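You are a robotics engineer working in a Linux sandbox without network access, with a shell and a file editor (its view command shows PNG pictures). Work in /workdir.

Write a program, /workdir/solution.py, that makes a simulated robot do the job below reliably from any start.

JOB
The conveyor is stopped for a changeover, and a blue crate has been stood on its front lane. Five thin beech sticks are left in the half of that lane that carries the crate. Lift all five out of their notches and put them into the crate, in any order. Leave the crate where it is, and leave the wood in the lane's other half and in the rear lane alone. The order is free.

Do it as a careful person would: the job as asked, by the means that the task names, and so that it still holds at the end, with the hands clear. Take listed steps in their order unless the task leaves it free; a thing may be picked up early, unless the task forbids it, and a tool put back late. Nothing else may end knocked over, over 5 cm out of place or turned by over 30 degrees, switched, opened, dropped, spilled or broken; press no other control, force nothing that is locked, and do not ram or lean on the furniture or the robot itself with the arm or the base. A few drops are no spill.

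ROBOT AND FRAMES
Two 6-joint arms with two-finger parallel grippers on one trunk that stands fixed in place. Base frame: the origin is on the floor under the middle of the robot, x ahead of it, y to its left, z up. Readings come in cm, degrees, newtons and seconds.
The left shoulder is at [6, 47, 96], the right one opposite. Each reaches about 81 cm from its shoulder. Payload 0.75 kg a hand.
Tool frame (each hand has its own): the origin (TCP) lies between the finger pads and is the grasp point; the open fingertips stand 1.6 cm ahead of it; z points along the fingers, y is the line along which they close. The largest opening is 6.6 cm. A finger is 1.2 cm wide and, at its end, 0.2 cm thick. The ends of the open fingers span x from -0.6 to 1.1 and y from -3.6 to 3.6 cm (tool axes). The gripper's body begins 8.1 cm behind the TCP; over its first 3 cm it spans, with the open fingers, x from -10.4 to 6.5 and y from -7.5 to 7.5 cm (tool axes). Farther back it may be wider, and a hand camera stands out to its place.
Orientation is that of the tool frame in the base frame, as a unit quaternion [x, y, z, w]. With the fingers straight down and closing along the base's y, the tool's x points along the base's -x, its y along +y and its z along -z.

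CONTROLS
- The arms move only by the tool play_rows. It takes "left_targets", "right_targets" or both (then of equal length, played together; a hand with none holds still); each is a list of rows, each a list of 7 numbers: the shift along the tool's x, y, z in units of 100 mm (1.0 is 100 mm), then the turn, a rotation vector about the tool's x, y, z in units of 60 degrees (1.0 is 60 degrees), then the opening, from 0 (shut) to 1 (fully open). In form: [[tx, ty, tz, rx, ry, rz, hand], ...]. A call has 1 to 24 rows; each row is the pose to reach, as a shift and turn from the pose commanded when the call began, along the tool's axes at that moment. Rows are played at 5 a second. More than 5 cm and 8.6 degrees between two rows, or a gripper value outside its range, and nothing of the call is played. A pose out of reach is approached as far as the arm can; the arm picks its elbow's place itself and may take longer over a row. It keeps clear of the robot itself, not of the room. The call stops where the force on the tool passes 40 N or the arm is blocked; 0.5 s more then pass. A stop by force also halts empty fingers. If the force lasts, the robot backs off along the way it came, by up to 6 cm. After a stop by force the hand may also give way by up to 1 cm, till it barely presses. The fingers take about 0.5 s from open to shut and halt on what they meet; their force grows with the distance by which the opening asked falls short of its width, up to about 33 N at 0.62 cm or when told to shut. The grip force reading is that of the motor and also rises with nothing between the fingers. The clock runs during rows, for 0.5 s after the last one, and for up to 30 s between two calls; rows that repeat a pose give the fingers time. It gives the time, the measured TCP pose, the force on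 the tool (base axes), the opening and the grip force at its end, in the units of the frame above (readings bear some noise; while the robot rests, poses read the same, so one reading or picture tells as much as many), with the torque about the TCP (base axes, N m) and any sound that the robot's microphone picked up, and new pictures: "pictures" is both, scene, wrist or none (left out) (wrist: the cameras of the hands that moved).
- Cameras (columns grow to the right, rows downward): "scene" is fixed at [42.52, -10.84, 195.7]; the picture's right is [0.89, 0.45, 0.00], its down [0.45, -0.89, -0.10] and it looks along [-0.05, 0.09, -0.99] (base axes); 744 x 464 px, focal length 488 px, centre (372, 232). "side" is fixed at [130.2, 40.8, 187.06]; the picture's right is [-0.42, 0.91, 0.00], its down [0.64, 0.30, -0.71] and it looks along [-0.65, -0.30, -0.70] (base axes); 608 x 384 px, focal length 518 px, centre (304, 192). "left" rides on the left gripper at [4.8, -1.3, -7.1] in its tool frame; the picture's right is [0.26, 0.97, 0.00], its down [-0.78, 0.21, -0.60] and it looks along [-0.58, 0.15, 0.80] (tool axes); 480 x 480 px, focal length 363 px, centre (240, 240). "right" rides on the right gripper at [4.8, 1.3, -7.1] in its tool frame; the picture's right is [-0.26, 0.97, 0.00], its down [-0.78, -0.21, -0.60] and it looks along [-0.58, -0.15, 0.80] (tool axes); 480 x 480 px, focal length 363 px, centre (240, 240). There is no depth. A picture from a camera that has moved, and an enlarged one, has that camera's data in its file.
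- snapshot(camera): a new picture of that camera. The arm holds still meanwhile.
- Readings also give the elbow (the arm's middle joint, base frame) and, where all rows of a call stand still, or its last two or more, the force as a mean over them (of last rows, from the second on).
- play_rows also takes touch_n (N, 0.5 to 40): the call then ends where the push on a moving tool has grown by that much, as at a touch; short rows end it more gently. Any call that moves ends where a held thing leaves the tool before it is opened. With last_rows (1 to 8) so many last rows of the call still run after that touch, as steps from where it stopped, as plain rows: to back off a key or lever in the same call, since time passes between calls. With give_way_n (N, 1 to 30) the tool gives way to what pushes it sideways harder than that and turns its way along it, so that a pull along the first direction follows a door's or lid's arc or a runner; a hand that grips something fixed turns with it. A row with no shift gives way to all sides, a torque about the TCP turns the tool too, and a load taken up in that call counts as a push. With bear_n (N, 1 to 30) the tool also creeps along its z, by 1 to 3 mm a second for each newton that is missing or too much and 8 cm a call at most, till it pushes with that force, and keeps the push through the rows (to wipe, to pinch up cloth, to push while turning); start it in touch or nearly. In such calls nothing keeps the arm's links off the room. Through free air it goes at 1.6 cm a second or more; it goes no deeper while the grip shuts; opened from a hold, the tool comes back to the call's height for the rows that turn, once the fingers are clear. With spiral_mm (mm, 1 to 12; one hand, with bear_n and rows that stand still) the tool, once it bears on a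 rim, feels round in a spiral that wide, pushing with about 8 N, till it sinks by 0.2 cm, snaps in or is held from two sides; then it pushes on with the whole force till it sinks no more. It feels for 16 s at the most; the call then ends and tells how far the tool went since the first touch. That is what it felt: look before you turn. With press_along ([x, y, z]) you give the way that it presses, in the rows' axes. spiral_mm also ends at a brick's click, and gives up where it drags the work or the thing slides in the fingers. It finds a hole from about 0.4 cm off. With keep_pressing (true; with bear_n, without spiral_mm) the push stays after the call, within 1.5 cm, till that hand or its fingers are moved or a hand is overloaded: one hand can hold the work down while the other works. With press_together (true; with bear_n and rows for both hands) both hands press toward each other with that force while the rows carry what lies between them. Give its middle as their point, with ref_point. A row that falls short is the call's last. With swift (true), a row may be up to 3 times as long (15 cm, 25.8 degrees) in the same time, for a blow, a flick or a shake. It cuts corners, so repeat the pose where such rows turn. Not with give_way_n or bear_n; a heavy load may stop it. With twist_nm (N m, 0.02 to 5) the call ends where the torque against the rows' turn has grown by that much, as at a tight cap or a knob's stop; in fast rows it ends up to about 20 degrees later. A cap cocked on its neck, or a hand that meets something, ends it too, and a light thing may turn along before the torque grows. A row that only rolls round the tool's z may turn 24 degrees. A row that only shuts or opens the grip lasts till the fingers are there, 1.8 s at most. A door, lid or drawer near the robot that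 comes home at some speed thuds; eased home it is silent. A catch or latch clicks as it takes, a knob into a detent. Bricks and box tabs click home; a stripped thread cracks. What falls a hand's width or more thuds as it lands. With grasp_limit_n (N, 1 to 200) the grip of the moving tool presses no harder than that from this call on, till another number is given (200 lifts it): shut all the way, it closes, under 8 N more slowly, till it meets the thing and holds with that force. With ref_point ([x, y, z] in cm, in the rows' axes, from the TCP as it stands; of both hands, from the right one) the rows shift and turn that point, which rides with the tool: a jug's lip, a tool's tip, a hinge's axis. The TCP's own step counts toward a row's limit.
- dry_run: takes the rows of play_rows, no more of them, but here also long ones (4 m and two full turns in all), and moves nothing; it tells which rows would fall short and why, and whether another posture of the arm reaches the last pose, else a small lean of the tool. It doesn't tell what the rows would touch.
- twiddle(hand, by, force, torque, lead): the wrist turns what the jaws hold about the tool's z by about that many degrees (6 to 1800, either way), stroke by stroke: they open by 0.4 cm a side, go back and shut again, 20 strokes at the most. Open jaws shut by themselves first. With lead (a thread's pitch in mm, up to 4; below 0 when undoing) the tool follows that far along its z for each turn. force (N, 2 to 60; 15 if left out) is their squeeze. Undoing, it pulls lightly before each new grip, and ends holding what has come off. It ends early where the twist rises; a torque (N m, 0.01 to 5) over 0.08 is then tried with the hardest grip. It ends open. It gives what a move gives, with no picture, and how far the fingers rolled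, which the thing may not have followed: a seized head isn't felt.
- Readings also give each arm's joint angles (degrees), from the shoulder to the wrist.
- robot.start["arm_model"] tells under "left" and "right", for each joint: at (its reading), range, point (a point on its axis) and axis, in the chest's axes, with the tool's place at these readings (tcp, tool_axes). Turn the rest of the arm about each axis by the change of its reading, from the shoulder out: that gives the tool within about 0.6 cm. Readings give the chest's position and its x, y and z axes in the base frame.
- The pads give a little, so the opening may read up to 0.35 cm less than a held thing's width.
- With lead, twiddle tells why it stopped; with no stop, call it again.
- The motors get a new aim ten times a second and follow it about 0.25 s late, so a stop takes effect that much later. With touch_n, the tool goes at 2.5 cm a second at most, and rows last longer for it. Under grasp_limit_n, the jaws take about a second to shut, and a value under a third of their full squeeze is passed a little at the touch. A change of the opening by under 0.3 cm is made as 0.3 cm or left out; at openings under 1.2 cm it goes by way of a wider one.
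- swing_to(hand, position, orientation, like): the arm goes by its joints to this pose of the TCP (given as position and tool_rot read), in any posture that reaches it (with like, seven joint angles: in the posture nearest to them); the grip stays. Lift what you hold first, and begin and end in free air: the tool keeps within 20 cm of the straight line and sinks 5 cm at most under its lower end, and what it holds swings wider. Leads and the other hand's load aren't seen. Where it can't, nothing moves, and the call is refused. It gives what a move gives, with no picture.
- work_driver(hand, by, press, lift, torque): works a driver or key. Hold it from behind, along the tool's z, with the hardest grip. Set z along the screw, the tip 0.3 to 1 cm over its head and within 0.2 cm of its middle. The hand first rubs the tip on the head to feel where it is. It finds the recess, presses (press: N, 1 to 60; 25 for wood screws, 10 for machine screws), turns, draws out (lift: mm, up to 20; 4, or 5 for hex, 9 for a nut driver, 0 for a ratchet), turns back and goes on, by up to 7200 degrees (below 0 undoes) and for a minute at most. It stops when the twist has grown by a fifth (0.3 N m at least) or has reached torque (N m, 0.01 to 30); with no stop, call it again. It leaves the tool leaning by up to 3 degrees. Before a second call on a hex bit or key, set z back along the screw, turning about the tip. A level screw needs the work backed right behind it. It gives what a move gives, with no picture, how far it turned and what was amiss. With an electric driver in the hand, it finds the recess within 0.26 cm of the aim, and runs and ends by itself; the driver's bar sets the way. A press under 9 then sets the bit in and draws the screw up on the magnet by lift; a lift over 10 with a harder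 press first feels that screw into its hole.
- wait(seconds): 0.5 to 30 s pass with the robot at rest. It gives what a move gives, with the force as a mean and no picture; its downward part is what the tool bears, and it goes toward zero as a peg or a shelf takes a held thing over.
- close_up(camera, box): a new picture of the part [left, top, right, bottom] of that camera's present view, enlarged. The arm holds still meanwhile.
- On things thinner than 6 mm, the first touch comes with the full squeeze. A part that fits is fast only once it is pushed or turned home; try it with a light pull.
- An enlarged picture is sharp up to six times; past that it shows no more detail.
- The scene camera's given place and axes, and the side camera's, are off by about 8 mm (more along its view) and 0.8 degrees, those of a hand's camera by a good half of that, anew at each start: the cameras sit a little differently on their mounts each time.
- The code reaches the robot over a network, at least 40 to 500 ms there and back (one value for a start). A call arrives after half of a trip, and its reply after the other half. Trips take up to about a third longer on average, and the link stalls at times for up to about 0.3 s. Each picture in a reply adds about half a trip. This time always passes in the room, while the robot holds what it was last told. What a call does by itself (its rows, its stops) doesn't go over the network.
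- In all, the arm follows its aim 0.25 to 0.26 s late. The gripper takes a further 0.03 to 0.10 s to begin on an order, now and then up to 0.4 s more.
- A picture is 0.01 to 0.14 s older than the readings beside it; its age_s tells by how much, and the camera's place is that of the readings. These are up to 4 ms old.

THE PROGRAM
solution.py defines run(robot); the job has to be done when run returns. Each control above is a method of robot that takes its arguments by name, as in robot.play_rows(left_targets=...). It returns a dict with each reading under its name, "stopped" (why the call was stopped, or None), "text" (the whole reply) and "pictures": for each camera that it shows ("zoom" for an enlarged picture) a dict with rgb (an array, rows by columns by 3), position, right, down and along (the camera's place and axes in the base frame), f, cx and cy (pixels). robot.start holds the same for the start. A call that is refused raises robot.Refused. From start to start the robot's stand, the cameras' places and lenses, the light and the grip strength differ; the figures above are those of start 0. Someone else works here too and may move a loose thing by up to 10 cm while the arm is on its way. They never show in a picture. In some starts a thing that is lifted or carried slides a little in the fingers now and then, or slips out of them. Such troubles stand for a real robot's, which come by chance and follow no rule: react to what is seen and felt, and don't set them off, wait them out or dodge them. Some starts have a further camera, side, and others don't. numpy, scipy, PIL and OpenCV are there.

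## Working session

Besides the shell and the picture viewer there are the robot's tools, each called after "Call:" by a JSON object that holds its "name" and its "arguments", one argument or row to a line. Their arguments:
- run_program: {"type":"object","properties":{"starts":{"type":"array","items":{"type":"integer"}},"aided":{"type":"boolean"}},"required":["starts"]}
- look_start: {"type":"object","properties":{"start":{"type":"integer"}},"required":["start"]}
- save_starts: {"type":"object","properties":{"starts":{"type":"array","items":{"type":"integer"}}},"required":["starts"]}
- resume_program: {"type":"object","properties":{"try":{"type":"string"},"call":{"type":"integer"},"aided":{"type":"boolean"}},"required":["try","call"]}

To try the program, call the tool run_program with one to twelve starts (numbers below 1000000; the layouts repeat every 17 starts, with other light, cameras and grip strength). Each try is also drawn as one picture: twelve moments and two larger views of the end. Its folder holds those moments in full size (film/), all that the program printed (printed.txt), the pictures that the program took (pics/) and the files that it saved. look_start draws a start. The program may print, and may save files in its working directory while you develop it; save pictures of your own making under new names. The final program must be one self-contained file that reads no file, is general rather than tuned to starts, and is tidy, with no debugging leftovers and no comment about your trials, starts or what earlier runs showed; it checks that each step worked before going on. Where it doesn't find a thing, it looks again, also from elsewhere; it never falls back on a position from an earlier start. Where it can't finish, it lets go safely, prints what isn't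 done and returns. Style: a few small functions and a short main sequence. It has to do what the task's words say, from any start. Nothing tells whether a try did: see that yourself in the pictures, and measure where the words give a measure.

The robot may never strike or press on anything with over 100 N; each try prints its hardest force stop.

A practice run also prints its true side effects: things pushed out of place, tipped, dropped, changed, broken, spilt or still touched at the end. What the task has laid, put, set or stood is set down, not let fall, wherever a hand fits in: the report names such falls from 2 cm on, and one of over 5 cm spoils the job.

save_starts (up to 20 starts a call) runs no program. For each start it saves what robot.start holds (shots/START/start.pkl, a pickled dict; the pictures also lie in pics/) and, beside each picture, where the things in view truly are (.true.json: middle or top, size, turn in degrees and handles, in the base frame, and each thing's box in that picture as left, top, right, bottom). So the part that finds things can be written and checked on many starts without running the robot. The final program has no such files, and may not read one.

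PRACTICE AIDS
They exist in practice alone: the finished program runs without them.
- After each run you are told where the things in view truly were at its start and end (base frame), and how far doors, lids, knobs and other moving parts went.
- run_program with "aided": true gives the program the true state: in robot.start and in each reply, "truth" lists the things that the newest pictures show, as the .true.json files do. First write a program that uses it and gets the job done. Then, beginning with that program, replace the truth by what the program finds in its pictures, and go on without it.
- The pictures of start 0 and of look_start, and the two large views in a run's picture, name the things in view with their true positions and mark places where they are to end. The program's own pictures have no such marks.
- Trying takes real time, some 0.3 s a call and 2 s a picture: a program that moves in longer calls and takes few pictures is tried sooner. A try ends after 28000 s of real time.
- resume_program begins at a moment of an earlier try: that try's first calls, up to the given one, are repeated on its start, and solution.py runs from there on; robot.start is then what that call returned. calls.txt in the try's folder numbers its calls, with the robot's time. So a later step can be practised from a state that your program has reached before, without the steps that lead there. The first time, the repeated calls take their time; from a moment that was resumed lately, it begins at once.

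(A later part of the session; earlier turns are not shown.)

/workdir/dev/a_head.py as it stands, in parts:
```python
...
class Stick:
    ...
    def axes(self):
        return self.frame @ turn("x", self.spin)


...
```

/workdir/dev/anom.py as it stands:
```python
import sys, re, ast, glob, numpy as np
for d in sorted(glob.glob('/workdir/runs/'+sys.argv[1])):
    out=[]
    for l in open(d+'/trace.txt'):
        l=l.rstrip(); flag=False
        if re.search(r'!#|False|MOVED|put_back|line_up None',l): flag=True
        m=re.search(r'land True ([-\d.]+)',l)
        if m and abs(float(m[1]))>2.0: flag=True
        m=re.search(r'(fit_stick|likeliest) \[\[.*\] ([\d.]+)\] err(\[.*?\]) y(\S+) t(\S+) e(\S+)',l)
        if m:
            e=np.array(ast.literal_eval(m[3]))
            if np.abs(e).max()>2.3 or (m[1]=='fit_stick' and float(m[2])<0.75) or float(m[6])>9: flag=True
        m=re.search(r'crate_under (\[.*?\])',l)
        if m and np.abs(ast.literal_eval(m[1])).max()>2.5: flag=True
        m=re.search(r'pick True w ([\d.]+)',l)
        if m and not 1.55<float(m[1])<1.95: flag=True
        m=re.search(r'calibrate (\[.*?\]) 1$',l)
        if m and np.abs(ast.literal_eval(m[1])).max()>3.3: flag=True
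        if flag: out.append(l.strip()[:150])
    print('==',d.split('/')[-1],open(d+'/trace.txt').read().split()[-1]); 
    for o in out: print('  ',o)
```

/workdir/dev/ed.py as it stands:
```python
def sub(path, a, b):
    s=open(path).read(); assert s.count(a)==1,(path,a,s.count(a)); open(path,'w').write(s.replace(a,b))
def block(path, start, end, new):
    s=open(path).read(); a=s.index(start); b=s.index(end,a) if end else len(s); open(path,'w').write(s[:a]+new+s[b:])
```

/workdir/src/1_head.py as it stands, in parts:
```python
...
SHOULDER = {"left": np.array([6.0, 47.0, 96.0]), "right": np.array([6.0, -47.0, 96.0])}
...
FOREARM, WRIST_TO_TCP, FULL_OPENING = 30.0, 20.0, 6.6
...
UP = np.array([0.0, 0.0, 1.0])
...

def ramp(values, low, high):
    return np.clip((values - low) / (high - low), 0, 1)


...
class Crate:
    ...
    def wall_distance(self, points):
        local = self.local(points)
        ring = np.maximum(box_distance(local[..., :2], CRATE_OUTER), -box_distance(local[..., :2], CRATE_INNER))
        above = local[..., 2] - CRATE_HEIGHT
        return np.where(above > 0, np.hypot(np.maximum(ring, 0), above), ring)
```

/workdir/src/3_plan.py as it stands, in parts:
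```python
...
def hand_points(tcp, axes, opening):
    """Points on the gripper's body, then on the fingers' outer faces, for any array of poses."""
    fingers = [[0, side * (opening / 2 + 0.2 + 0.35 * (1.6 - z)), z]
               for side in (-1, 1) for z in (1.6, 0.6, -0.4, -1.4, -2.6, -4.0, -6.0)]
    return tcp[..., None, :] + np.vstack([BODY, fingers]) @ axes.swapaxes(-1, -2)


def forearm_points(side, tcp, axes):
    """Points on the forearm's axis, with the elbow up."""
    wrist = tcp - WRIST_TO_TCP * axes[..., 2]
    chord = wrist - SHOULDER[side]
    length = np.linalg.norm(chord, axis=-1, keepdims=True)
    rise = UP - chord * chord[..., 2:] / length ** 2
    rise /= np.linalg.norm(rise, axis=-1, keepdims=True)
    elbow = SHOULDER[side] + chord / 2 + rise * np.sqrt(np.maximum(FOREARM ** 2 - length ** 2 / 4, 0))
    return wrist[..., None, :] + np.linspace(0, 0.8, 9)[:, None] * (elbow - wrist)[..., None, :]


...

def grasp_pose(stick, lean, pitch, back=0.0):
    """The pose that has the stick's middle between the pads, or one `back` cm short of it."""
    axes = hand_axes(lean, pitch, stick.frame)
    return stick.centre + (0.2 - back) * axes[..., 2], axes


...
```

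```bash
cd /workdir && sed -n '/fetch left 1 -> True/,$p' runs/017_start248/trace.txt | cut -c1-200; python3 dev/anom.py '017_start2[0125][1567]' | cut -c1-140
```

```text
#121 fetch left 1 -> True
 #122 places [[54.6,19.4,72.3]] crate [[47.2,-4.2,73.6],0.7] err[0.3,-0.9,-0.2] wood [[-9.0 -3.75]]
  #125 likeliest [[[54.6,20.7,72.3],-1.9,-0.8,47.4] 0.93] err[0.1,0.6,-0.2] y0 t45 e3.6
 #125 spot 4 [[[54.6,20.7,72.3],-1.9,-0.8,47.4]]
  #126 plan_grasp [12.5 6.6] 24
   #130 fit_stick [[[54.4,20.0,72.1],-2.5,-0.1,45.7] 0.93] err[-0.1,-0.1,-0.4] y0 t45 e3.6
   #132 fit_stick [[[54.2,19.8,72.3],-2.4,0.3,46.7] 0.91] err[-0.3,-0.3,-0.2] y0 t45 e3.6
 #134 pick True w 1.82
 #134 calibrate [-1.6,1.7,0.1] 3
DROP False
#140 fetch left 2 -> False
 #141 places [[53.9,23.4,72.3]] crate [[46.8,-4.0,73.6],0.7] err[-0.1,-0.7,-0.2] wood [[-9.0 -3.75]]
  #144 likeliest [[[54.1,24.3,73.3],17.9,-0.7,138.1] 0.93] err[0.0,0.6,0.2] y20 t134 e4.3
 #144 spot 4 [[[54.1,24.3,73.3],17.9,-0.7,138.1]]
  #145 plan_grasp [27.5 6.6] 24
   #149 fit_stick [[[54.2,22.9,73.1],16.3,-0.4,136.3] 0.92] err[0.1,-0.8,-0.0] y20 t134 e4.3
   #151 fit_stick [[[54.3,22.8,73.1],16.7,-1.3,134.3] 0.88] err[0.2,-0.9,-0.0] y20 t134 e4.3
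 #153 pick True w 3.28
 #153 calibrate [-1.6,1.7,0.1] 3
   !#154 t214 [fetch lay] left [54.3,22.9,73.5] w 3.2  [left hand out of reach, approached as far as the arm can: row 3 (row 3: the arm ]
   !#155 t218 [fetch lay] left [53.9,22.9,77.6] w 3.01 the arm was blocked; the commanded pos []
   !#156 t219 [fetch lay] left [53.9,22.9,77.6] w 3.01  [left hand out of reach, approached as far as the arm can: row 1 (row 1: the arm ]
   !#157 t220 [lay line_up] left [53.8,22.8,77.6] w 3.01  [left hand out of reach, approached as far as the arm can: row 1 (row 1: the arm ]
    #159 likeliest [[[53.1,21.5,75.4],10.2,15.7,-15.2] 0.47] err[-0.7,-2.4,0.1] y22 t144 e5.1
   #159 crate_under [1.1,1.6,0.0] err[1.0,0.9,-0.2]
  #159 line_up D[[46.8,-3.1,76.6] -6.69 -2.15] w 3.01
   !#160 t224 [lay descend] left [54.2,21.7,76.3] w 3.01  [left hand out of reach, approached as far as the arm can: row 3 (row 3: joint 4 ]
   !#162 t230 [lay descend] left [47.9,-0.9,89.4] w 2.99 the force on the tool passed its limit []
   !#168 t236 [fetch put_back] left [51.5,14.7,103.0] w 3.01  [left hand out of reach, approached as far as the arm can: row 11 (row 11: joint ]
   !#169 t239 [fetch put_back] left [54.4,20.7,86.6] w 3.01  [left hand out of reach, approached as far as the arm can: row 11 (row 11: joint ]
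   !#177 t249 [put_back land] left [54.0,22.6,74.0] w 3.01  [left hand out of reach, approached as far as the arm can: row 2 (row 2: joint 4 ]
 #182 put_back
   !#183 t257 [fetch] left [51.0,24.2,91.6] w 4.19  [left hand out of reach, approached as far as the arm can: row 6 (row 6: joint 4 ]
   !#184 t258 [fetch] left [47.4,25.5,94.5] w 4.19  [left hand out of reach, approached as far as the arm can: row 2 (row 2: joint 4 ]
cpu 26.29
== 017_start206 []
   #16 pick True w 3.18
   #16 calibrate [-0.5,0.8,-4.8] 1
   DROP False
   #22 fetch left 0 -> False
   #35 calibrate [-0.5,0.8,-4.8] 1
   DROP False
   #92 fetch left 1 -> False
   #110 likeliest [[[47.1,4.6,99.0],1.5,-0.7,76.6] 0.51] err[-0.4,1.6,2.4] y2 t113 e4.4
   #126 land True 2.05
   DROP False
   #162 fetch left 2 -> False
   #173 fit_stick [[[53.3,25.1,73.2],-6.3,4.9,125.9] 0.73] err[-0.7,-0.1,-0.6] y-5 t4 e3.8
   #175 pick True w 3.22
   #180 likeliest [[[46.8,2.1,99.9],1.7,2.0,-4.4] 0.49] err[-0.1,-2.5,1.1] y0 t21 e3.2
   DROP False
   #242 fetch right 3 -> False
   #255 pick True w 3.15
== 017_start207 []
   !#19 t26 [fetch] left [50.2,39.2,87.3] w 4.53  [heard: thud]
   DROP False
   #22 fetch left 0 -> False
   #37 pick False w 6.6
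   #39 fetch left 0 -> False
   #52 pick True w 3.81
   #55 fetch left 0 -> False
   #68 pick True w 3.18
   DROP False
   #74 fetch left 0 -> False
   #83 fit_stick [[[49.6,40.3,73.9],-6.4,5.4,29.2] 0.31] err[1.2,0.8,0.1] y-7 t40 e7.2
   #84 pick False w 6.6
   #86 fetch left 0 -> False
   #95 fit_stick [[[48.4,37.1,73.6],-6.6,4.9,38.0] 0.88] err[-0.0,-2.4,-0.2] y-7 t40 e7.2
   #99 pick True w 3.21
   !#152 t214 [fetch] left [49.9,32.6,85.8] w 4.53  [heard: thud]
   DROP False
   #155 fetch left 1 -> False
   #168 pick True w 1.53
   DROP False
   #227 fetch right 2 -> False
   #303 pick True w 3.21
   !#357 t470 [fetch lay] left [49.6,25.6,86.3] w 0.0 the held thing left the tool; the comm []
   #359 fetch left 4 -> False
   #372 pick True w 3.18
== 017_start215 []
   DROP False
   #22 fetch left 0 -> False
   #35 pick True w 3.15
   #40 likeliest [[[54.2,-4.4,99.2],22.1,-43.8,-21.7] 0.87] err[3.4,-0.7,-0.2] y-1 t139 e5.1
   #40 crate_under [-4.8,1.6,0.0] err[-5.9,1.2,0.3]
   !#90 t137 [fetch] left [57.9,26.9,86.9] w 4.54  [heard: thud]
   DROP False
   #93 fetch left 1 -> False
   !#105 t162 [pick approach] left [58.6,26.1,74.5] w 6.54 the force on the tool passed its limit []
   #107 pick True w 2.22
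   #112 likeliest [[[53.4,-3.0,100.0],20.5,-45.9,62.3] 0.67] err[3.9,-0.3,1.0] y-8 t59 e7.3
   #112 crate_under [-5.0,1.6,0.0] err[-6.0,1.4,0.3]
   #159 pick True w 1.95
   DROP False
   #165 fetch left 2 -> False
   DROP False
   #246 fetch right 3 -> False
   #259 pick True w 3.23
   #264 likeliest [[[45.9,-1.9,99.1],-7.7,-13.6,28.9] 0.94] err[-0.9,-0.1,0.8] y-7 t147 e10.5
== 017_start221 []
   #16 pick True w 1.5
   #16 calibrate [-4.2,0.8,-2.1] 1
   !#19 t29 [fetch] left [48.4,39.2,85.5] w 4.5  [heard: thud]
   DROP False
   #22 fetch left 0 -> False
   #33 fit_stick [[[46.3,30.5,74.8],-0.0,0.1,132.9] 0.68] err[-0.6,0.2,0.0] y-1 t157 e4.1
   #35 fit_stick [[[45.9,30.6,75.3],2.0,-0.6,147.4] 0.43] err[-1.0,0.3,0.5] y-1 t157 e4.1
   #36 pick False w 6.6
   #38 fetch left 0 -> False
   #49 fit_stick [[[46.5,30.6,74.4],-0.1,0.3,135.6] 0.68] err[-0.4,0.3,-0.4] y-1 t157 e4.1
   #51 fit_stick [[[46.4,30.5,75.5],1.0,-2.1,138.0] 0.47] err[-0.5,0.2,0.7] y-1 t157 e4.1
   #52 pick False w 6.6
   #54 fetch left 0 -> False
   #65 fit_stick [[[46.5,30.6,74.3],-0.2,0.6,133.6] 0.68] err[-0.4,0.3,-0.5] y-1 t157 e4.1
   #67 fit_stick [[[46.1,30.6,74.7],-0.1,1.2,137.9] 0.69] err[-0.8,0.3,-0.1] y-1 t157 e4.1
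   #69 pick True w 3.57
   #69 calibrate [-4.2,0.8,-2.1] 1
   !#120 t180 [fetch] left [49.7,25.9,87.6] w 4.53  [heard: thud]
   DROP False
   #123 fetch left 1 -> False
   DROP False
   #201 fetch right 2 -> False
   #219 likeliest [[[41.3,3.4,98.1],-5.1,-0.8,117.6] 0.94] err[-0.2,0.8,-1.2] y-4 t62 e9.6
   DROP False
   #271 fetch right 3 -> False
   #289 likeliest [[[41.0,0.0,99.4],10.7,8.0,103.3] 0.71] err[-1.6,-1.1,-0.3] y11 t74 e11.3
== 017_start251 []
   #16 calibrate [1.8,-1.3,4.3] 1
   DROP False
   #22 fetch left 0 -> False
   #33 fit_stick [[[54.0,38.7,73.0],-3.3,-7.6,81.3] 0.68] err[0.3,-0.3,-1.3] y-4 t90 e5.4
   #35 fit_stick [[[54.0,39.0,73.4],-4.6,-4.4,79.5] 0.71] err[0.3,0.0,-0.9] y-4 t90 e5.4
   #37 calibrate [1.8,-1.3,4.3] 1
   #93 likeliest [[[47.0,1.9,100.1],1.2,-1.2,65.7] 0.43] err[1.0,-0.1,2.5] y0 t67 e4.1
   #143 likeliest [[[46.5,1.6,100.0],0.5,-1.5,65.9] 0.44] err[1.0,-0.1,2.9] y0 t67 e4.6
   #204 likeliest [[[46.2,0.6,101.5],-4.5,-5.4,118.5] 0.82] err[1.1,-0.2,2.4] y-5 t116 e7.4
   DROP False
   #256 fetch right 4 -> False
```

View /workdir/runs/017_start248/film.png

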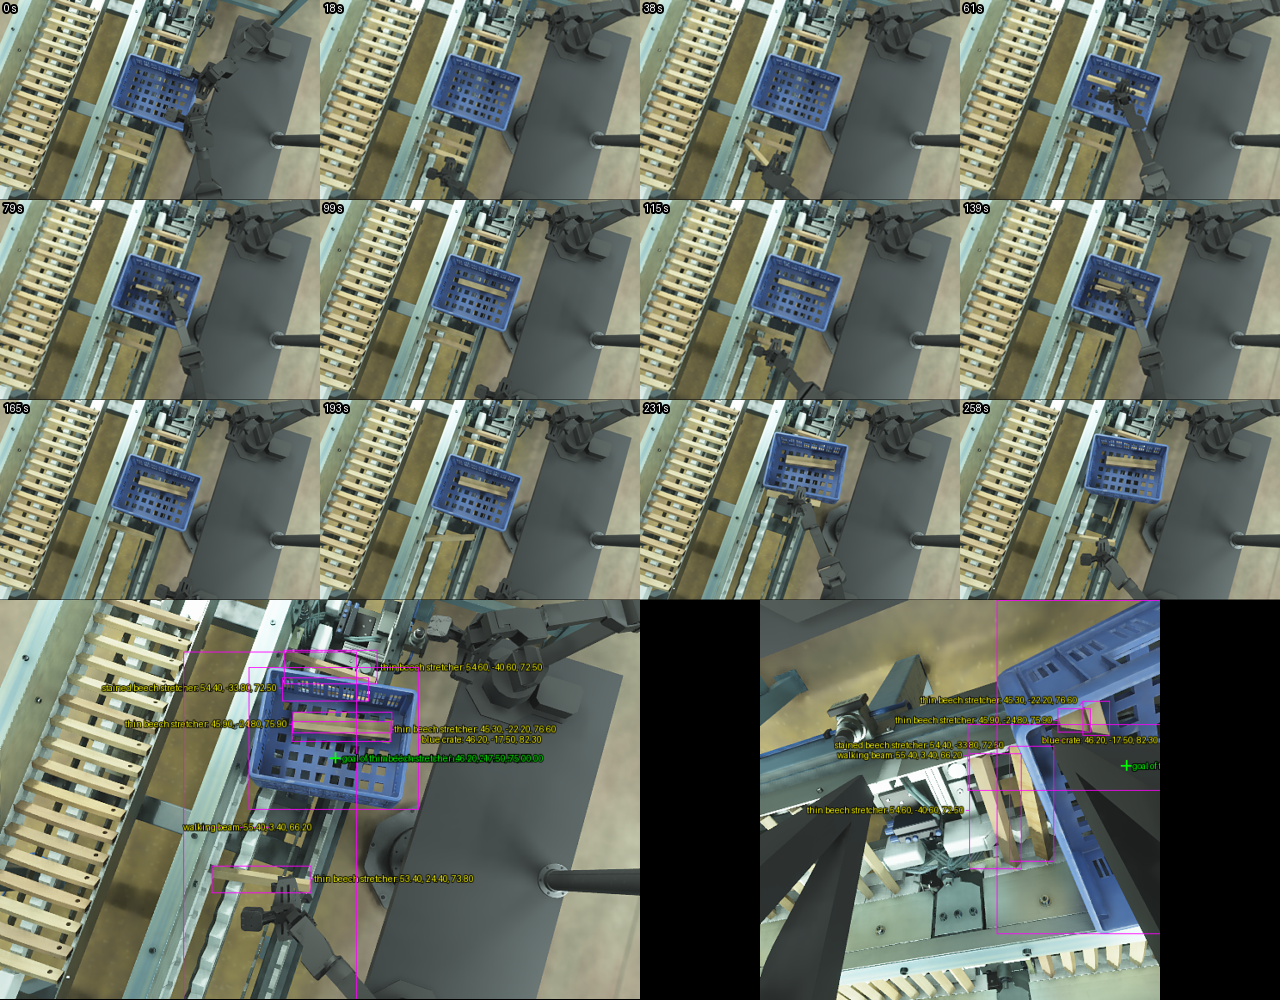

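```bash
cd /workdir && python3 - <<'EOF'
import pickle
S=pickle.load(open('shots/248/start.pkl','rb'))
m=S['arm_model']
for k,v in m['left'].items():
    if isinstance(v,list) and v and isinstance(v[0],dict):
        for j in v: print(j)
    else: print(k,v)
print([k for k in m], [k for k in S])
print(m['right'])
M=pickle.load(open('runs/017_start248/moves.pkl','rb'))
for x in M:
    if 145<x[0]<165: print(x[0],x[1][6:],x[3],x[4],x[6])
EOF
grep -n "150\|154\|155" runs/017_start248/calls.txt | head; grep -rn "FOREARM\|def ik\|def fk" dev/*.py | head
```

```text
at [60.29, 21.28, 0.0, 44.75, 0.13, 114.8, 60.18]
range [[-175.0, 175.0], [-104.0, 70.0], [0.0, 0.0], [2.0, 178.0], [-175.0, 175.0], [-105.0, 126.0], [-175.0, 175.0]]
point [[6.0, 47.0, -4.8], [6.0, 47.0, 0.0], [6.0, 47.0, 0.0], [14.15, 32.73, 25.79], [23.2, 16.85, 33.92], [27.73, 8.92, 37.99], [27.64, 9.04, 27.51]]
axis [[0.0, 0.0, -1.0], [0.8685, 0.4956, 0.0], [0.0, 0.0, 0.0], [0.8685, 0.4956, 0.0], [-0.4528, 0.7936, -0.4064], [0.869, 0.4948, -0.002], [0.0089, -0.0115, 0.9999]]
slides [False, False, False, False, False, False, False]
tcp [27.56, 9.15, 18.01]
tool_axes [[-1.0, 0.002, 0.0081], [0.0021, 0.9999, 0.0114], [-0.0081, 0.0115, -0.9999]]
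['left', 'right'] ['stopped', 'text', 'time_s', 'left_position', 'left_tool_rot', 'left_force', 'left_wrist_torque', 'left_gripper_width', 'left_finger_force', 'left_joint angles', 'left_elbow', 'right_position', 'right_tool_rot', 'right_force', 'right_wrist_torque', 'right_gripper_width', 'right_finger_force', 'right_joint angles', 'right_elbow', 'chest position', 'chest axes', 'pictures', 'arm_model']
{'at': [60.48, 22.37, 0.0, 42.76, -0.07, 115.52, 60.31], 'range': [[-175.0, 175.0], [-104.0, 70.0], [0.0, 0.0], [2.0, 178.0], [-175.0, 175.0], [-105.0, 126.0], [-175.0, 175.0]], 'point': [[6.0, -47.0, -4.81], [6.0, -47.0, 0.0], [6.0, -47.0, 0.0], [14.34, -32.27, 25.48], [23.28, -16.48, 33.89], [27.75, -8.59, 38.09], [27.7, -8.7, 27.62]], 'axis': [[0.0, 0.0, 1.0], [-0.8702, 0.4928, 0.0], [0.0, 0.0, 0.0], [-0.8702, 0.4928, 0.0], [0.4471, 0.7895, 0.4206], [-0.8699, 0.4932, -0.0011], [-0.0046, -0.0103, -0.9999]], 'slides': [False, False, False, False, False, False, False], 'tcp': [27.67, -8.8, 18.12], 'tool_axes': [[-1.0, -0.0015, 0.0038], [-0.0016, 0.9999, -0.0103], [-0.0038, -0.0103, -0.9999]]}
146 pick [41.9, 23.46, 96.77] [-0.007, 0.998, -0.006, -0.069] 6.59
147 pick/approach [49.46, 26.49, 91.8] [-0.195, 0.934, -0.196, 0.228] 6.59
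148 pick/approach [49.6, 26.09, 80.99] [-0.195, 0.928, -0.205, 0.242] 6.59
150 pick/approach [51.59, 24.61, 76.09] [-0.187, 0.935, -0.194, 0.231] 6.59
152 pick/approach [54.36, 22.67, 72.96] [-0.182, 0.933, -0.199, 0.239] 6.59
153 pick [54.46, 22.67, 72.97] [-0.182, 0.933, -0.198, 0.24] 3.28
154 lay [54.34, 22.94, 73.5] [-0.186, 0.932, -0.195, 0.242] 3.2
155 lay [53.89, 22.87, 77.63] [-0.185, 0.925, -0.207, 0.258] 3.01
156 lay [53.89, 22.87, 77.62] [-0.184, 0.925, -0.207, 0.258] 3.01
157 lay/line_up [53.79, 22.75, 77.59] [-0.185, 0.925, -0.207, 0.258] 3.01
158 lay/line_up [54.6, 22.82, 75.14] [-0.179, 0.923, -0.211, 0.266] 3.01
160 lay/descend [54.24, 21.69, 76.31] [-0.171, 0.927, -0.206, 0.262] 3.01
161 lay/descend [47.05, -1.68, 90.6] [-0.064, 0.966, -0.156, 0.197] 2.99
162 lay/descend [47.89, -0.87, 89.44] [-0.063, 0.968, -0.141, 0.2] 2.99
163 lay/descend [48.24, -0.74, 89.07] [-0.056, 0.965, -0.141, 0.213] 2.98
111:111 150.8 s play_rows
114:114 155.1 s play_rows
150:150 209.9 s play_rows
154:154 214.3 s play_rows
155:155 218.1 s play_rows
dev/a_head.py:21:UPPER_ARM, FOREARM, WRIST_TO_TCP = 30.6, 30.0, 20.0
dev/c_plan.py:48:    elbow = SHOULDER[side] + chord / 2 + rise * np.sqrt(np.maximum(FOREARM ** 2 - length ** 2 / 4, 0))
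```

```bash
cd /workdir && sed -n '/#22 fetch/,/#99 pick/p' runs/017_start207/trace.txt | grep -v places | cut -c1-170; cd dev; python3 - <<'EOF'
from off import *
fs=[]
for run,ns in (('017_start207',(26,33,35,79,83,95)),('017_start221',(28,33,35))):
    L=pickle.load(open(f'../runs/{run}/log.pkl','rb'))
    print([(e['n'],e['tag'][6:10]) for e in L[:26] if 'scene' not in e['pictures']])
EOF
```

```text
#22 fetch left 0 -> False
  #26 likeliest [[[49.4,35.2,75.0],11.4,3.2,133.5] 0.85] err[0.9,-1.1,1.2] y9 t135 e7.5
 #26 spot 6 [[[49.4,35.2,75.0],11.4,3.2,133.5] [[50.9,24.3,74.7],1.3,-1.8,45.8]]
  #27 plan_grasp [-20.0 6.6] 12
   #31 fit_stick [[[48.8,34.1,73.9],10.0,6.3,132.0] 0.83] err[0.3,-2.2,0.1] y9 t135 e7.5
   #33 fit_stick [[[49.2,34.4,73.8],10.8,7.1,131.7] 0.79] err[0.7,-1.9,-0.0] y9 t135 e7.5
 #37 pick False w 6.6
#39 fetch left 0 -> False
  #43 likeliest [[[49.6,34.7,75.3],15.7,3.1,131.9] 0.87] err[0.9,-1.1,1.5] y14 t135 e7.2
 #43 spot 6 [[[49.6,34.7,75.3],15.7,3.1,131.9] [[51.0,24.2,74.3],1.9,-3.0,45.8]]
  #44 plan_grasp [-17.5 6.6] 12
   #48 fit_stick [[[49.1,33.7,74.0],14.3,5.5,131.4] 0.81] err[0.4,-2.1,0.2] y14 t135 e7.2
   #50 fit_stick [[[49.1,33.9,74.1],15.3,6.8,129.6] 0.83] err[0.4,-1.9,0.3] y14 t135 e7.2
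 #52 pick True w 3.81
 #52 calibrate [-0.2,1.0,0.9] 1
#55 fetch left 0 -> False
  #59 likeliest [[[50.2,36.4,74.8],7.8,-2.6,2.8] 0.81] err[1.2,-1.0,1.0] y5 t176 e3.8
 #59 spot 6 [[[50.2,36.4,74.8],7.8,-2.6,2.8] [[54.3,30.6,72.4],1.1,2.3,38.5] [[50.8,24.7,75.3],0.5,-0.0,46.5]]
  #60 plan_grasp [-2.5 6.6] 12
   #64 fit_stick [[[50.1,35.8,74.1],6.6,0.5,-6.7] 0.81] err[1.1,-1.6,0.3] y5 t176 e3.8
   #66 fit_stick [[[50.1,36.0,74.3],7.1,1.6,-2.6] 0.86] err[1.1,-1.4,0.5] y5 t176 e3.8
 #68 pick True w 3.18
 #68 calibrate [-0.2,1.0,0.9] 1
DROP False
#74 fetch left 0 -> False
  #78 likeliest [[[49.4,38.8,75.1],-4.7,2.1,37.2] 0.9] err[1.0,-0.7,1.3] y-7 t40 e7.2
 #78 spot 6 [[[49.4,38.8,75.1],-4.7,2.1,37.2] [[51.0,31.2,74.2],1.9,-3.4,44.4]]
  #79 plan_grasp [-27.5 6.6] 12
   #83 fit_stick [[[49.6,40.3,73.9],-6.4,5.4,29.2] 0.31] err[1.2,0.8,0.1] y-7 t40 e7.2
 #84 pick False w 6.6
#86 fetch left 0 -> False
  #90 likeliest [[[49.5,38.8,75.1],-4.8,2.0,36.9] 0.9] err[1.1,-0.7,1.3] y-7 t40 e7.2
 #90 spot 6 [[[49.5,38.8,75.1],-4.8,2.0,36.9] [[51.0,31.2,74.4],1.8,-3.1,44.5]]
  #91 plan_grasp [-27.5 6.6] 12
   #95 fit_stick [[[48.4,37.1,73.6],-6.6,4.9,38.0] 0.88] err[-0.0,-2.4,-0.2] y-7 t40 e7.2
   #97 fit_stick [[[48.6,37.5,73.5],-6.0,5.1,50.8] 0.88] err[0.2,-2.0,-0.3] y-7 t40 e7.2
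 #99 pick True w 3.21
[(7, 'spot'), (12, 'pick'), (14, 'pick'), (26, 'spot'), (31, 'pick'), (33, 'pick'), (43, 'spot'), (48, 'pick'), (50, 'pick'), (59, 'spot'), (64, 'pick'), (66, 'pick'), (78, 'spot'), (83, 'pick')]
[(7, 'spot'), (12, 'pick'), (14, 'pick'), (26, 'spot'), (28, 'spot'), (33, 'pick'), (35, 'pick'), (42, 'spot'), (44, 'spot'), (49, 'pick'), (51, 'pick'), (58, 'spot'), (60, 'spot'), (65, 'pick'), (67, 'pick')]
```

```bash
cd /workdir && python3 - <<'EOF'
import sys; sys.path.insert(0,'dev')
from ed import *
block('src/3_plan.py','def forearm_points(','def grasp_pose(','''def wrist_and_elbow(side, tcp, axes):
    """Where these joints are for any array of poses, with the elbow up."""
    wrist = tcp - WRIST_TO_TCP * axes[..., 2]
    chord = wrist - SHOULDER[side]
    length = np.linalg.norm(chord, axis=-1, keepdims=True)
    rise = unit(UP - chord * chord[..., 2:] / length ** 2)
    return wrist, SHOULDER[side] + chord / 2 + rise * np.sqrt(np.maximum(FOREARM ** 2 - length ** 2 / 4, 0))


def crate_gap(side, tcp, axes, opening, crate):
    """The least room between the crate's walls and the hand or forearm."""
    wrist, elbow = wrist_and_elbow(side, tcp, axes)
    forearm = wrist[..., None, :] + np.linspace(0, 0.8, 9)[:, None] * (elbow - wrist)[..., None, :]
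    return np.minimum(crate.wall_distance(hand_points(tcp, axes, opening)).min(axis=-1),
                      crate.wall_distance(forearm).min(axis=-1) - 2.8)


def shortfall(gap, wanted):
    return np.maximum(wanted - gap, 0) ** 2


def strain(side, tcp, axes):
    """A cost for a stretched arm, and for a wrist so straight that the forearm would have to roll over."""
    wrist, elbow = wrist_and_elbow(side, tcp, axes)
    slack = 2 * FOREARM - np.linalg.norm(wrist - SHOULDER[side], axis=-1)
    sideways = unit(np.cross(UP, wrist - SHOULDER[side]))
    down, aside = (np.sum(axes[..., 2] * way, axis=-1) for way in (np.cross(sideways, unit(wrist - elbow)), sideways))
    bend = np.degrees(np.hypot(np.maximum(down, 0), aside))
    if DEBUG: return bend, np.degrees(np.arctan2(aside, down))
    return 0.1 * shortfall(slack, 4.0) + 100 * shortfall(slack, 0.7) + 0.2 * shortfall(bend, 14)


''')
sub('src/1_head.py','def ramp(','def unit(vectors):\n    return vectors / np.linalg.norm(vectors, axis=-1, keepdims=True)\n\n\ndef ramp(')
EOF
cd dev; python3 - <<'EOF'
from off import *
import off; off.DEBUG=True
out={}
for r in sorted(glob.glob('/workdir/runs/01[237]_*')):
    for m in pickle.load(open(r+'/moves.pkl','rb')):
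        b,j4=strain(m[2],np.array(m[3]),Rotation.from_quat(m[4]).as_matrix())
        out.setdefault(m[1].split('/')[-1],[]).append((round(float(b)),round(float(j4)),r[-8:],m[0]))
for k,v in out.items(): v.sort(); print(k,np.percentile([x[0] for x in v],[1,5,25,50]),v[:7] if k in('pick','approach','lay','land','spot') else '')
EOF
```

```text
 [57. 57. 57. 57.] 
fetch [24.47 35.7  57.   57.  ] 
spot [56. 57. 57. 57.] [(55, -2, 'start251', 6), (56, -4, 'start221', 27), (56, -3, '2_start3', 6), (56, -3, '_start20', 6), (56, -2, '_start15', 6), (56, -2, 'start221', 338), (56, -1, 'start221', 179)]
pick [10.69 16.45 31.   51.5 ] [(1, -79, 'start248', 153), (10, -38, '_start12', 115), (10, -37, '_start12', 65), (11, -64, '_start12', 16), (11, -12, '_start10', 64), (12, -39, 'start103', 16), (12, -14, 'start248', 84)]
approach [11. 16. 28. 37.] [(2, -85, 'start248', 152), (2, -65, 'start248', 150), (3, -50, 'start248', 148), (10, -37, '_start12', 64), (11, -64, '_start12', 15), (11, -36, '_start12', 114), (11, -32, '_start12', 62)]
lay [17.   32.   41.25 47.  ] [(1, -58, 'start248', 154), (1, -34, 'start248', 156), (1, -31, 'start248', 155), (14, -23, '_start12', 66), (15, -42, '_start12', 17), (15, -25, '_start12', 116), (16, -86, 'start248', 36)]
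line_up [38.13 44.   49.   52.  ] 
set_down [36. 39. 43. 47.] 
land [34. 36. 40. 43.] [(0, -19, 'start248', 179), (1, -6, 'start248', 178), (1, -2, 'start248', 180), (2, 5, 'start248', 176), (2, 6, 'start248', 177), (3, 6, 'start248', 175), (3, 7, 'start248', 174)]
descend [41.07 43.   46.   49.  ] 
put_back [ 1.    1.    2.25 11.  ] 
```

```bash
cd /workdir && cat build.sh && cat src/1_head.py src/2_see.py
```

```text
#!/bin/sh
cd /workdir; cat src/[1-5]_*.py > solution.py
[ -n "$1" ] && cat dev/dbg.py >> solution.py
[ -n "$1" ] && [ "$1" != dev ] && cat dev/$1.py >> solution.py
python3 -c "import ast;ast.parse(open('solution.py').read())"; wc -l solution.py
"""Lift five beech sticks off the conveyor's front lane and lay them in the blue crate.

A fixed camera finds the crate and the sticks, a hand camera guides each grasp, and the crate's
floor is found by touch. Lengths are in cm and angles in degrees, in the robot's base frame.
"""
from dataclasses import dataclass

import cv2
import numpy as np
from scipy import ndimage, optimize
from scipy.spatial.transform import Rotation

STICKS = 5
STICK_HALF = np.array([14.0, 1.6, 0.95])    # along, across the wide face, across the narrow face
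BEVEL = 0.12                                # radius of a stick's long edges
NOTCH = 1.3                                 # a stick's middle in its notch, below the top of the lane
HALF_LANE = 50.0                            # wood farther than this from the crate is left alone

CRATE_OUTER = np.array([20.0, 15.0])        # half sizes
CRATE_INNER = np.array([18.1, 13.1])
CRATE_HEIGHT = 17.0
CRATE_FLOOR = 1.2                           # inner floor above the crate's foot
STRIP = 0.25                                # the floor is mapped in lengthwise strips of this width
STRIPS = np.arange(-13.0, 13.1, STRIP)

SHOULDER = {"left": np.array([6.0, 47.0, 96.0]), "right": np.array([6.0, -47.0, 96.0])}
OUTWARD = {"left": 1, "right": -1}
FOREARM, WRIST_TO_TCP, FULL_OPENING = 30.0, 20.0, 6.6
HOLD = np.array([0.0, 0.0, -0.7])           # a held stick's middle, in the tool frame
CARRY = 13.0                                # a stick is carried this high above the crate's rim
UP = np.array([0.0, 0.0, 1.0])


class Trouble(Exception):
    """The job cannot go on."""


# ---------------------------------------------------------------- geometry

def turn(axis, degrees):
    """Rotation matrices about a base axis, for one angle or an array of them."""
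    vector = np.multiply.outer(degrees, np.eye(3)["xyz".index(axis)])
    return Rotation.from_rotvec(vector, degrees=True).as_matrix()


def hand_axes(lean=0.0, pitch=0.0, frame=np.eye(3)):
    """Tool axes with the fingers down: the wrist leans toward +y, the fingers pitch toward +x."""
    return frame @ turn("x", -np.asarray(lean, float)) @ turn("y", -pitch) @ np.diag([-1.0, 1.0, -1.0])


def box_distance(points, half):
    """Signed distance to a box that is centred on the origin."""
    beyond = np.abs(points) - half
    return np.linalg.norm(np.maximum(beyond, 0), axis=-1) + np.minimum(beyond.max(axis=-1), 0)


def unit(vectors):
    return vectors / np.linalg.norm(vectors, axis=-1, keepdims=True)


def ramp(values, low, high):
    return np.clip((values - low) / (high - low), 0, 1)


@dataclass
class Stick:
    centre: np.ndarray
    yaw: float
    slope: float = 0.0      # the far end lies lower by this angle
    spin: float = 45.0      # the wide face's angle from the level, about the long axis

    @property
    def frame(self):
        return turn("z", self.yaw) @ turn("y", self.slope)

    def distance(self, points):
        return box_distance((points - self.centre) @ self.frame @ turn("x", self.spin), STICK_HALF)


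@dataclass
class Crate:
    foot: np.ndarray        # middle of the underside
    yaw: float

    @property
    def frame(self):
        return turn("z", self.yaw)

    @property
    def rim(self):
        return self.foot[2] + CRATE_HEIGHT

    def local(self, points):
        return (points - self.foot) @ self.frame

    def world(self, points):
        return np.asarray(points) @ self.frame.T + self.foot

    def covers(self, point):
        return bool(box_distance(self.local(point)[:2], CRATE_OUTER) < 0)

    def wall_distance(self, points):
        local = self.local(points)
        ring = np.maximum(box_distance(local[..., :2], CRATE_OUTER), -box_distance(local[..., :2], CRATE_INNER))
        above = local[..., 2] - CRATE_HEIGHT
        return np.where(above > 0, np.hypot(np.maximum(ring, 0), above), ring)


# ---------------------------------------------------------------- seeing

class View:
    """A new picture with its camera, whose place is corrected by `shift`."""

    def __init__(self, robot, camera, shift=0.0):
        picture = robot.snapshot(camera=camera)["pictures"][camera]
        self.rgb = np.asarray(picture["rgb"], np.float32)
        self.position = np.asarray(picture["position"], float) + shift
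        self.axes = np.array([picture[name] for name in ("right", "down", "along")], float)
        self.f = float(picture["f"])
        self.middle = np.array([picture["cx"], picture["cy"]], float) - 0.5

    def project(self, points):
        local = (points - self.position) @ self.axes.T
        return self.middle + self.f * local[..., :2] / np.maximum(local[..., 2:], 0.5)

    def on_level(self, pixels, height):
        rays = np.insert((pixels - self.middle) / self.f, 2, 1.0, axis=-1) @ self.axes
        return self.position + rays * (height - self.position[2]) / rays[..., 2:]

    def shows(self, pixels):
        return np.all(np.abs(pixels - self.middle) < self.middle - 5, axis=-1)

    def softened(self, tolerance, point):
        """The picture, blurred to suit a tolerance in cm at a point, and that tolerance in pixels."""
        reach = max(tolerance * self.f / np.linalg.norm(point - self.position), 1.2)
        return cv2.GaussianBlur(self.rgb, (0, 0), reach / 2.2), reach


def sample(image, pixels):
    """The image's values at an array of pixel positions."""
    grid = pixels.reshape(-1, pixels.shape[-2], 2).astype(np.float32)
    return cv2.remap(image, grid, None, cv2.INTER_LINEAR).reshape(pixels.shape[:-1] + image.shape[2:])


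def blueness(view):
    red, green, blue = np.moveaxis(cv2.GaussianBlur(view.rgb, (0, 0), 0.6), -1, 0)
    return ramp((blue - red) / (blue + 15), 0.15, 0.35) * ramp((blue - green) / (blue + 15), 0.05, 0.17)


def woodness(colours):
    red, green, blue = np.moveaxis(colours, -1, 0)
    return ramp((red - blue) / (red + 15), 0.0, 0.12) * ramp((red - green) / (red + 15), -0.25, -0.15)


def crate_score(view, blue, crate, reach):
    """How well the crate's outline runs between blue and not blue, from 0 to 1."""
    corners = np.array([[x, y, z] for x in (-1, 1) for y in (-1, 1) for z in (0, 1)]) * [*CRATE_OUTER, CRATE_HEIGHT]
    hull = cv2.convexHull(view.project(crate.world(corners)).astype(np.float32))[:, 0]
    edges = np.roll(hull, -1, axis=0) - hull
    lengths = np.linalg.norm(edges, axis=1)
    outward = edges[:, ::-1] * [1, -1] / lengths[:, None]
    points = hull[:, None] + np.linspace(0.06, 0.94, 40)[:, None] * edges[:, None]
    contrast = sum(sample(blue, points - step * outward[:, None]) - sample(blue, points + step * outward[:, None])
                   for step in (0.4 * reach, reach))
    return np.average(contrast.mean(axis=1), weights=lengths) / 2


def fit_crate(view, guesses, free_height):
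    """The crate's pose that fits the picture best, from the best of some guesses; None if none fits."""
    blue = blueness(view)

    def crate_at(pose):
        return Crate(np.array([pose[0], pose[1], pose[3] if free_height else guesses[0].foot[2]]), pose[2])

    start = max(guesses, key=lambda crate: crate_score(view, blue, crate, 8))
    pose = np.array([*start.foot[:2], start.yaw, start.foot[2]][:4 if free_height else 3])
    for reach in (10, 4, 1.5):
        blurred = cv2.GaussianBlur(blue, (0, 0), reach / 2.5)
        simplex = pose + np.vstack([np.zeros(len(pose)), np.diag([1, 1, 2, 3][:len(pose)]) * reach / 6])
        pose = optimize.minimize(lambda trial: -crate_score(view, blurred, crate_at(trial), reach), pose,
                                 method="Nelder-Mead", options=dict(initial_simplex=simplex, xatol=0.02)).x
    return crate_at(pose) if crate_score(view, blue, crate_at(pose), 4) > 0.35 else None


def find_crate(view):
    """The crate's pose from the largest blue patch; its known size gives its height."""
    mask = cv2.morphologyEx((blueness(view) > 0.6).astype(np.uint8), cv2.MORPH_OPEN, np.ones((3, 3)))
    labels, count = ndimage.label(mask)
    if count == 0:
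        return None
    patch = np.argwhere(labels == 1 + np.argmax(np.bincount(labels.ravel())[1:]))[:, ::-1].astype(float)
    guesses = []
    for rim in np.arange(60.0, 120.0, 3.0):
        middle, size, yaw = cv2.minAreaRect(view.on_level(patch, rim)[:, :2].astype(np.float32))
        yaw = (yaw + 90 * (size[0] < size[1]) + 90) % 180 - 90
        guesses += [Crate(np.array([middle[0] + dx, middle[1] + dy, rim - CRATE_HEIGHT]), yaw)
                    for dx in (-1.5, 0, 1.5) for dy in (-3, -1.5, 0, 1.5, 3)]
    return fit_crate(view, guesses, free_height=True)


def follow_crate(view, crate):
    """Find the crate again near where it was, though an arm may hide a part of it."""
    shifts = np.arange(-12.0, 12.1, 2.0)
    guesses = [Crate(crate.foot + [dx, dy, 0], crate.yaw + yaw)
               for dx in shifts for dy in shifts for yaw in (-20, -10, 0, 10, 20) if np.hypot(dx, dy) <= 12]
    return fit_crate(view, guesses, free_height=False)


def wood_in_crate(view, crate):
    """Which strips of the crate's floor have wood on them."""
    warm = ramp((view.rgb[..., 0] - view.rgb[..., 2]) / (view.rgb[..., 2] + 15), -0.2, 0.0)
    floor = np.stack(np.meshgrid(np.arange(-17.5, 17.6, STRIP), STRIPS, [CRATE_FLOOR]), axis=-1)[:, :, 0]
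    seen = np.min([sample(warm, view.project(crate.world(floor + lift * UP))) for lift in (0.3, 1.7)], axis=0)
    long_runs = ndimage.binary_opening(seen > 0.5, np.ones((3, int(6 / STRIP))))
    return long_runs.mean(axis=1) > 0.3


def stick_lines(view, poses):
    """How the camera sees sticks at poses (x, y, z, yaw, slope, spin).

    Gives the way along each, the way across it, and the middles of its left, nearest and right long edges.
    """
    axes = turn("z", poses[:, 3]) @ turn("y", poses[:, 4]) @ turn("x", poses[:, 5])
    centres, along = poses[:, :3], axes[..., 0]
    across = np.cross(view.position - centres, along)
    across /= np.linalg.norm(across, axis=-1, keepdims=True)
    toward = np.cross(along, across)
    corners = np.array([[0, 1, 1], [0, 1, -1], [0, -1, -1], [0, -1, 1]]) * (STICK_HALF - BEVEL) @ axes.swapaxes(1, 2)
    depths = np.einsum("nki,ni->nk", (view.position - centres)[:, None] - corners, toward)
    bearings = np.einsum("nki,ni->nk", corners, across) / depths
    chosen = np.stack([bearings.argmin(axis=1), depths.argmin(axis=1), bearings.argmax(axis=1)], axis=1)
    rounding = BEVEL * np.stack([-across, toward, across], axis=1)
    return along, across, centres[:, None] + np.take_along_axis(corners, chosen[..., None], axis=1) + rounding


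def stick_score(view, image, reach, poses, in_view, stations=24):
    """How well the image shows a stick at each pose, if at least the part `in_view` of it should show."""
    along, across, lines = stick_lines(view, poses)

    def contrast(points, outward, shade, least=in_view, alone=0.0):
        """The colour step out of wood at rows of points; `shade` weighs brightness, `alone` shuns wood beyond."""
        pixels = view.project(points)
        way = view.project(points + 0.1 * outward) - pixels
        way *= reach / np.linalg.norm(way, axis=-1, keepdims=True)
        inner, outer, shown = sample(image, pixels - way), sample(image, pixels + way), view.shows(pixels)
        red, green, blue = np.moveaxis(inner - outer, -1, 0)
        step = np.sqrt((red - blue) ** 2 + 2 * (red - green) ** 2 + (shade * green) ** 2) / (inner[..., 0] + 30)
        edge = woodness(inner) * (1 - alone * woodness(outer)) * step / (step + 0.12)
        return np.mean(edge * shown, axis=-1) / np.maximum(shown.mean(axis=-1), least)

    def long_edge(line, parts, shade=0.5, least=in_view):
        points = lines[:, line, None] + parts[:, None] * STICK_HALF[0] * along[:, None]
        return contrast(points, across[:, None] * (1 if line else -1), shade, least)

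    def outline(parts, least):
        return np.sqrt(long_edge(0, parts, least=least) * long_edge(2, parts, least=least))

    length, beyond = np.linspace(-0.96, 0.96, stations), np.linspace(1.05, 1.45, stations // 4)
    top = np.array([[0.7, 0.3, 0], [0.3, 0.7, 0], [0, 0.7, 0.3], [0, 0.3, 0.7]]) @ lines
    ends = sum(contrast(top + STICK_HALF[0] * way, way, 0.2, alone=0.7) for way in (along[:, None], -along[:, None]))
    overrun = outline(beyond, 1) + outline(-beyond, 1)
    ridge_apart = ramp(np.abs(np.einsum("nki,ni->nk", np.diff(lines, axis=1), across)).min(axis=1), 0.2, 0.5)
    return outline(length, in_view) * (1 + 0.25 * ends - 0.3 * overrun + 0.3 * ridge_apart * long_edge(1, length, 2.0))


def fit_stick(view, guess, spread, in_view=1.0):
    """Refine a stick's pose within about `spread` (x, y, z, yaw, slope, spin); also gives its score."""
    random = np.random.default_rng(0)
    prior = np.array([*guess.centre, guess.yaw, guess.slope, guess.spin])
    offset, scatter = np.zeros(6), np.eye(6)
    for tolerance in (0.6, 0.3, 0.12):
        image, reach = view.softened(tolerance, guess.centre)
        for _ in range(6):
            trials = random.multivariate_normal(offset, scatter, 400)
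            scores = stick_score(view, image, reach, prior + trials * spread, in_view)
            best = trials[np.argsort(0.006 * (trials ** 2).sum(axis=1) - scores)[:30]]
            scatter = 0.3 * scatter + 0.7 * (best - offset).T @ (best - offset) / len(best)
            offset = best.mean(axis=0)
    pose = prior + offset * spread
    return Stick(pose[:3], *pose[3:]), scores.max()


def find_sticks(view, middle, extent):
    """The sticks whose middles lie within `extent` (x, y, z) of `middle`."""
    image, reach = view.softened(0.6, middle)
    steps = [np.arange(-half, half + 0.1, step) for half, step in zip(extent, (3.0, 0.5, 2.5))]
    centres = middle + np.stack(np.meshgrid(*steps), axis=-1).reshape(-1, 3)
    grids = [np.hstack([centres, np.tile([yaw, 0, 45], (len(centres), 1))]) for yaw in range(-44, 45, 4)]
    poses, scores = np.vstack(grids), np.hstack([stick_score(view, image, reach, grid, 1, 12) for grid in grids])
    pixels = view.project(poses[:, :3])
    sticks = []
    for _ in range(6):
        if scores.max() < 0.4:
            break
        pose = poses[np.argmax(scores)]
        guess = Stick(pose[:3], pose[3])
        stick, score = fit_stick(view, guess, [2, 0.5, 1.5, 2, 2.5, 15])
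        for taken in (guess, stick):
            scores[taken.distance(view.on_level(pixels, taken.centre[2])) < 2.0] = 0
        pixel = view.project(stick.centre)
        if score > 0.5 and all(other.distance(view.on_level(pixel, other.centre[2])) > 0.5 for other in sticks):
            sticks.append(stick)
    return sticks


def likeliest(view, guesses, handicaps, spread):
    """The best of the fits from several guesses, each marked down by its handicap; also gives its score."""
    fits = [fit_stick(view, guess, spread) for guess in guesses]
    return fits[np.argmax([score - handicap for (_, score), handicap in zip(fits, handicaps)])]


def settle(view, stick):
    """Fit a stick anew: once out of its notch, it may lie on any face, or with one end up."""
    ways = [(slope, spin) for slope in (0, -16, 16) for spin in (45, 0, 90, 135)]
    guesses = [Stick(view.on_level(view.project(stick.centre), stick.centre[2] + abs(slope) / 4), stick.yaw, slope, spin)
               for slope, spin in ways]
    handicaps = [0.05 * (slope != 0) + 0.02 * (spin != 45) for slope, spin in ways]
    return likeliest(view, guesses, handicaps, [2, 0.5, 1.5, 2, 3, 12])[0]
```

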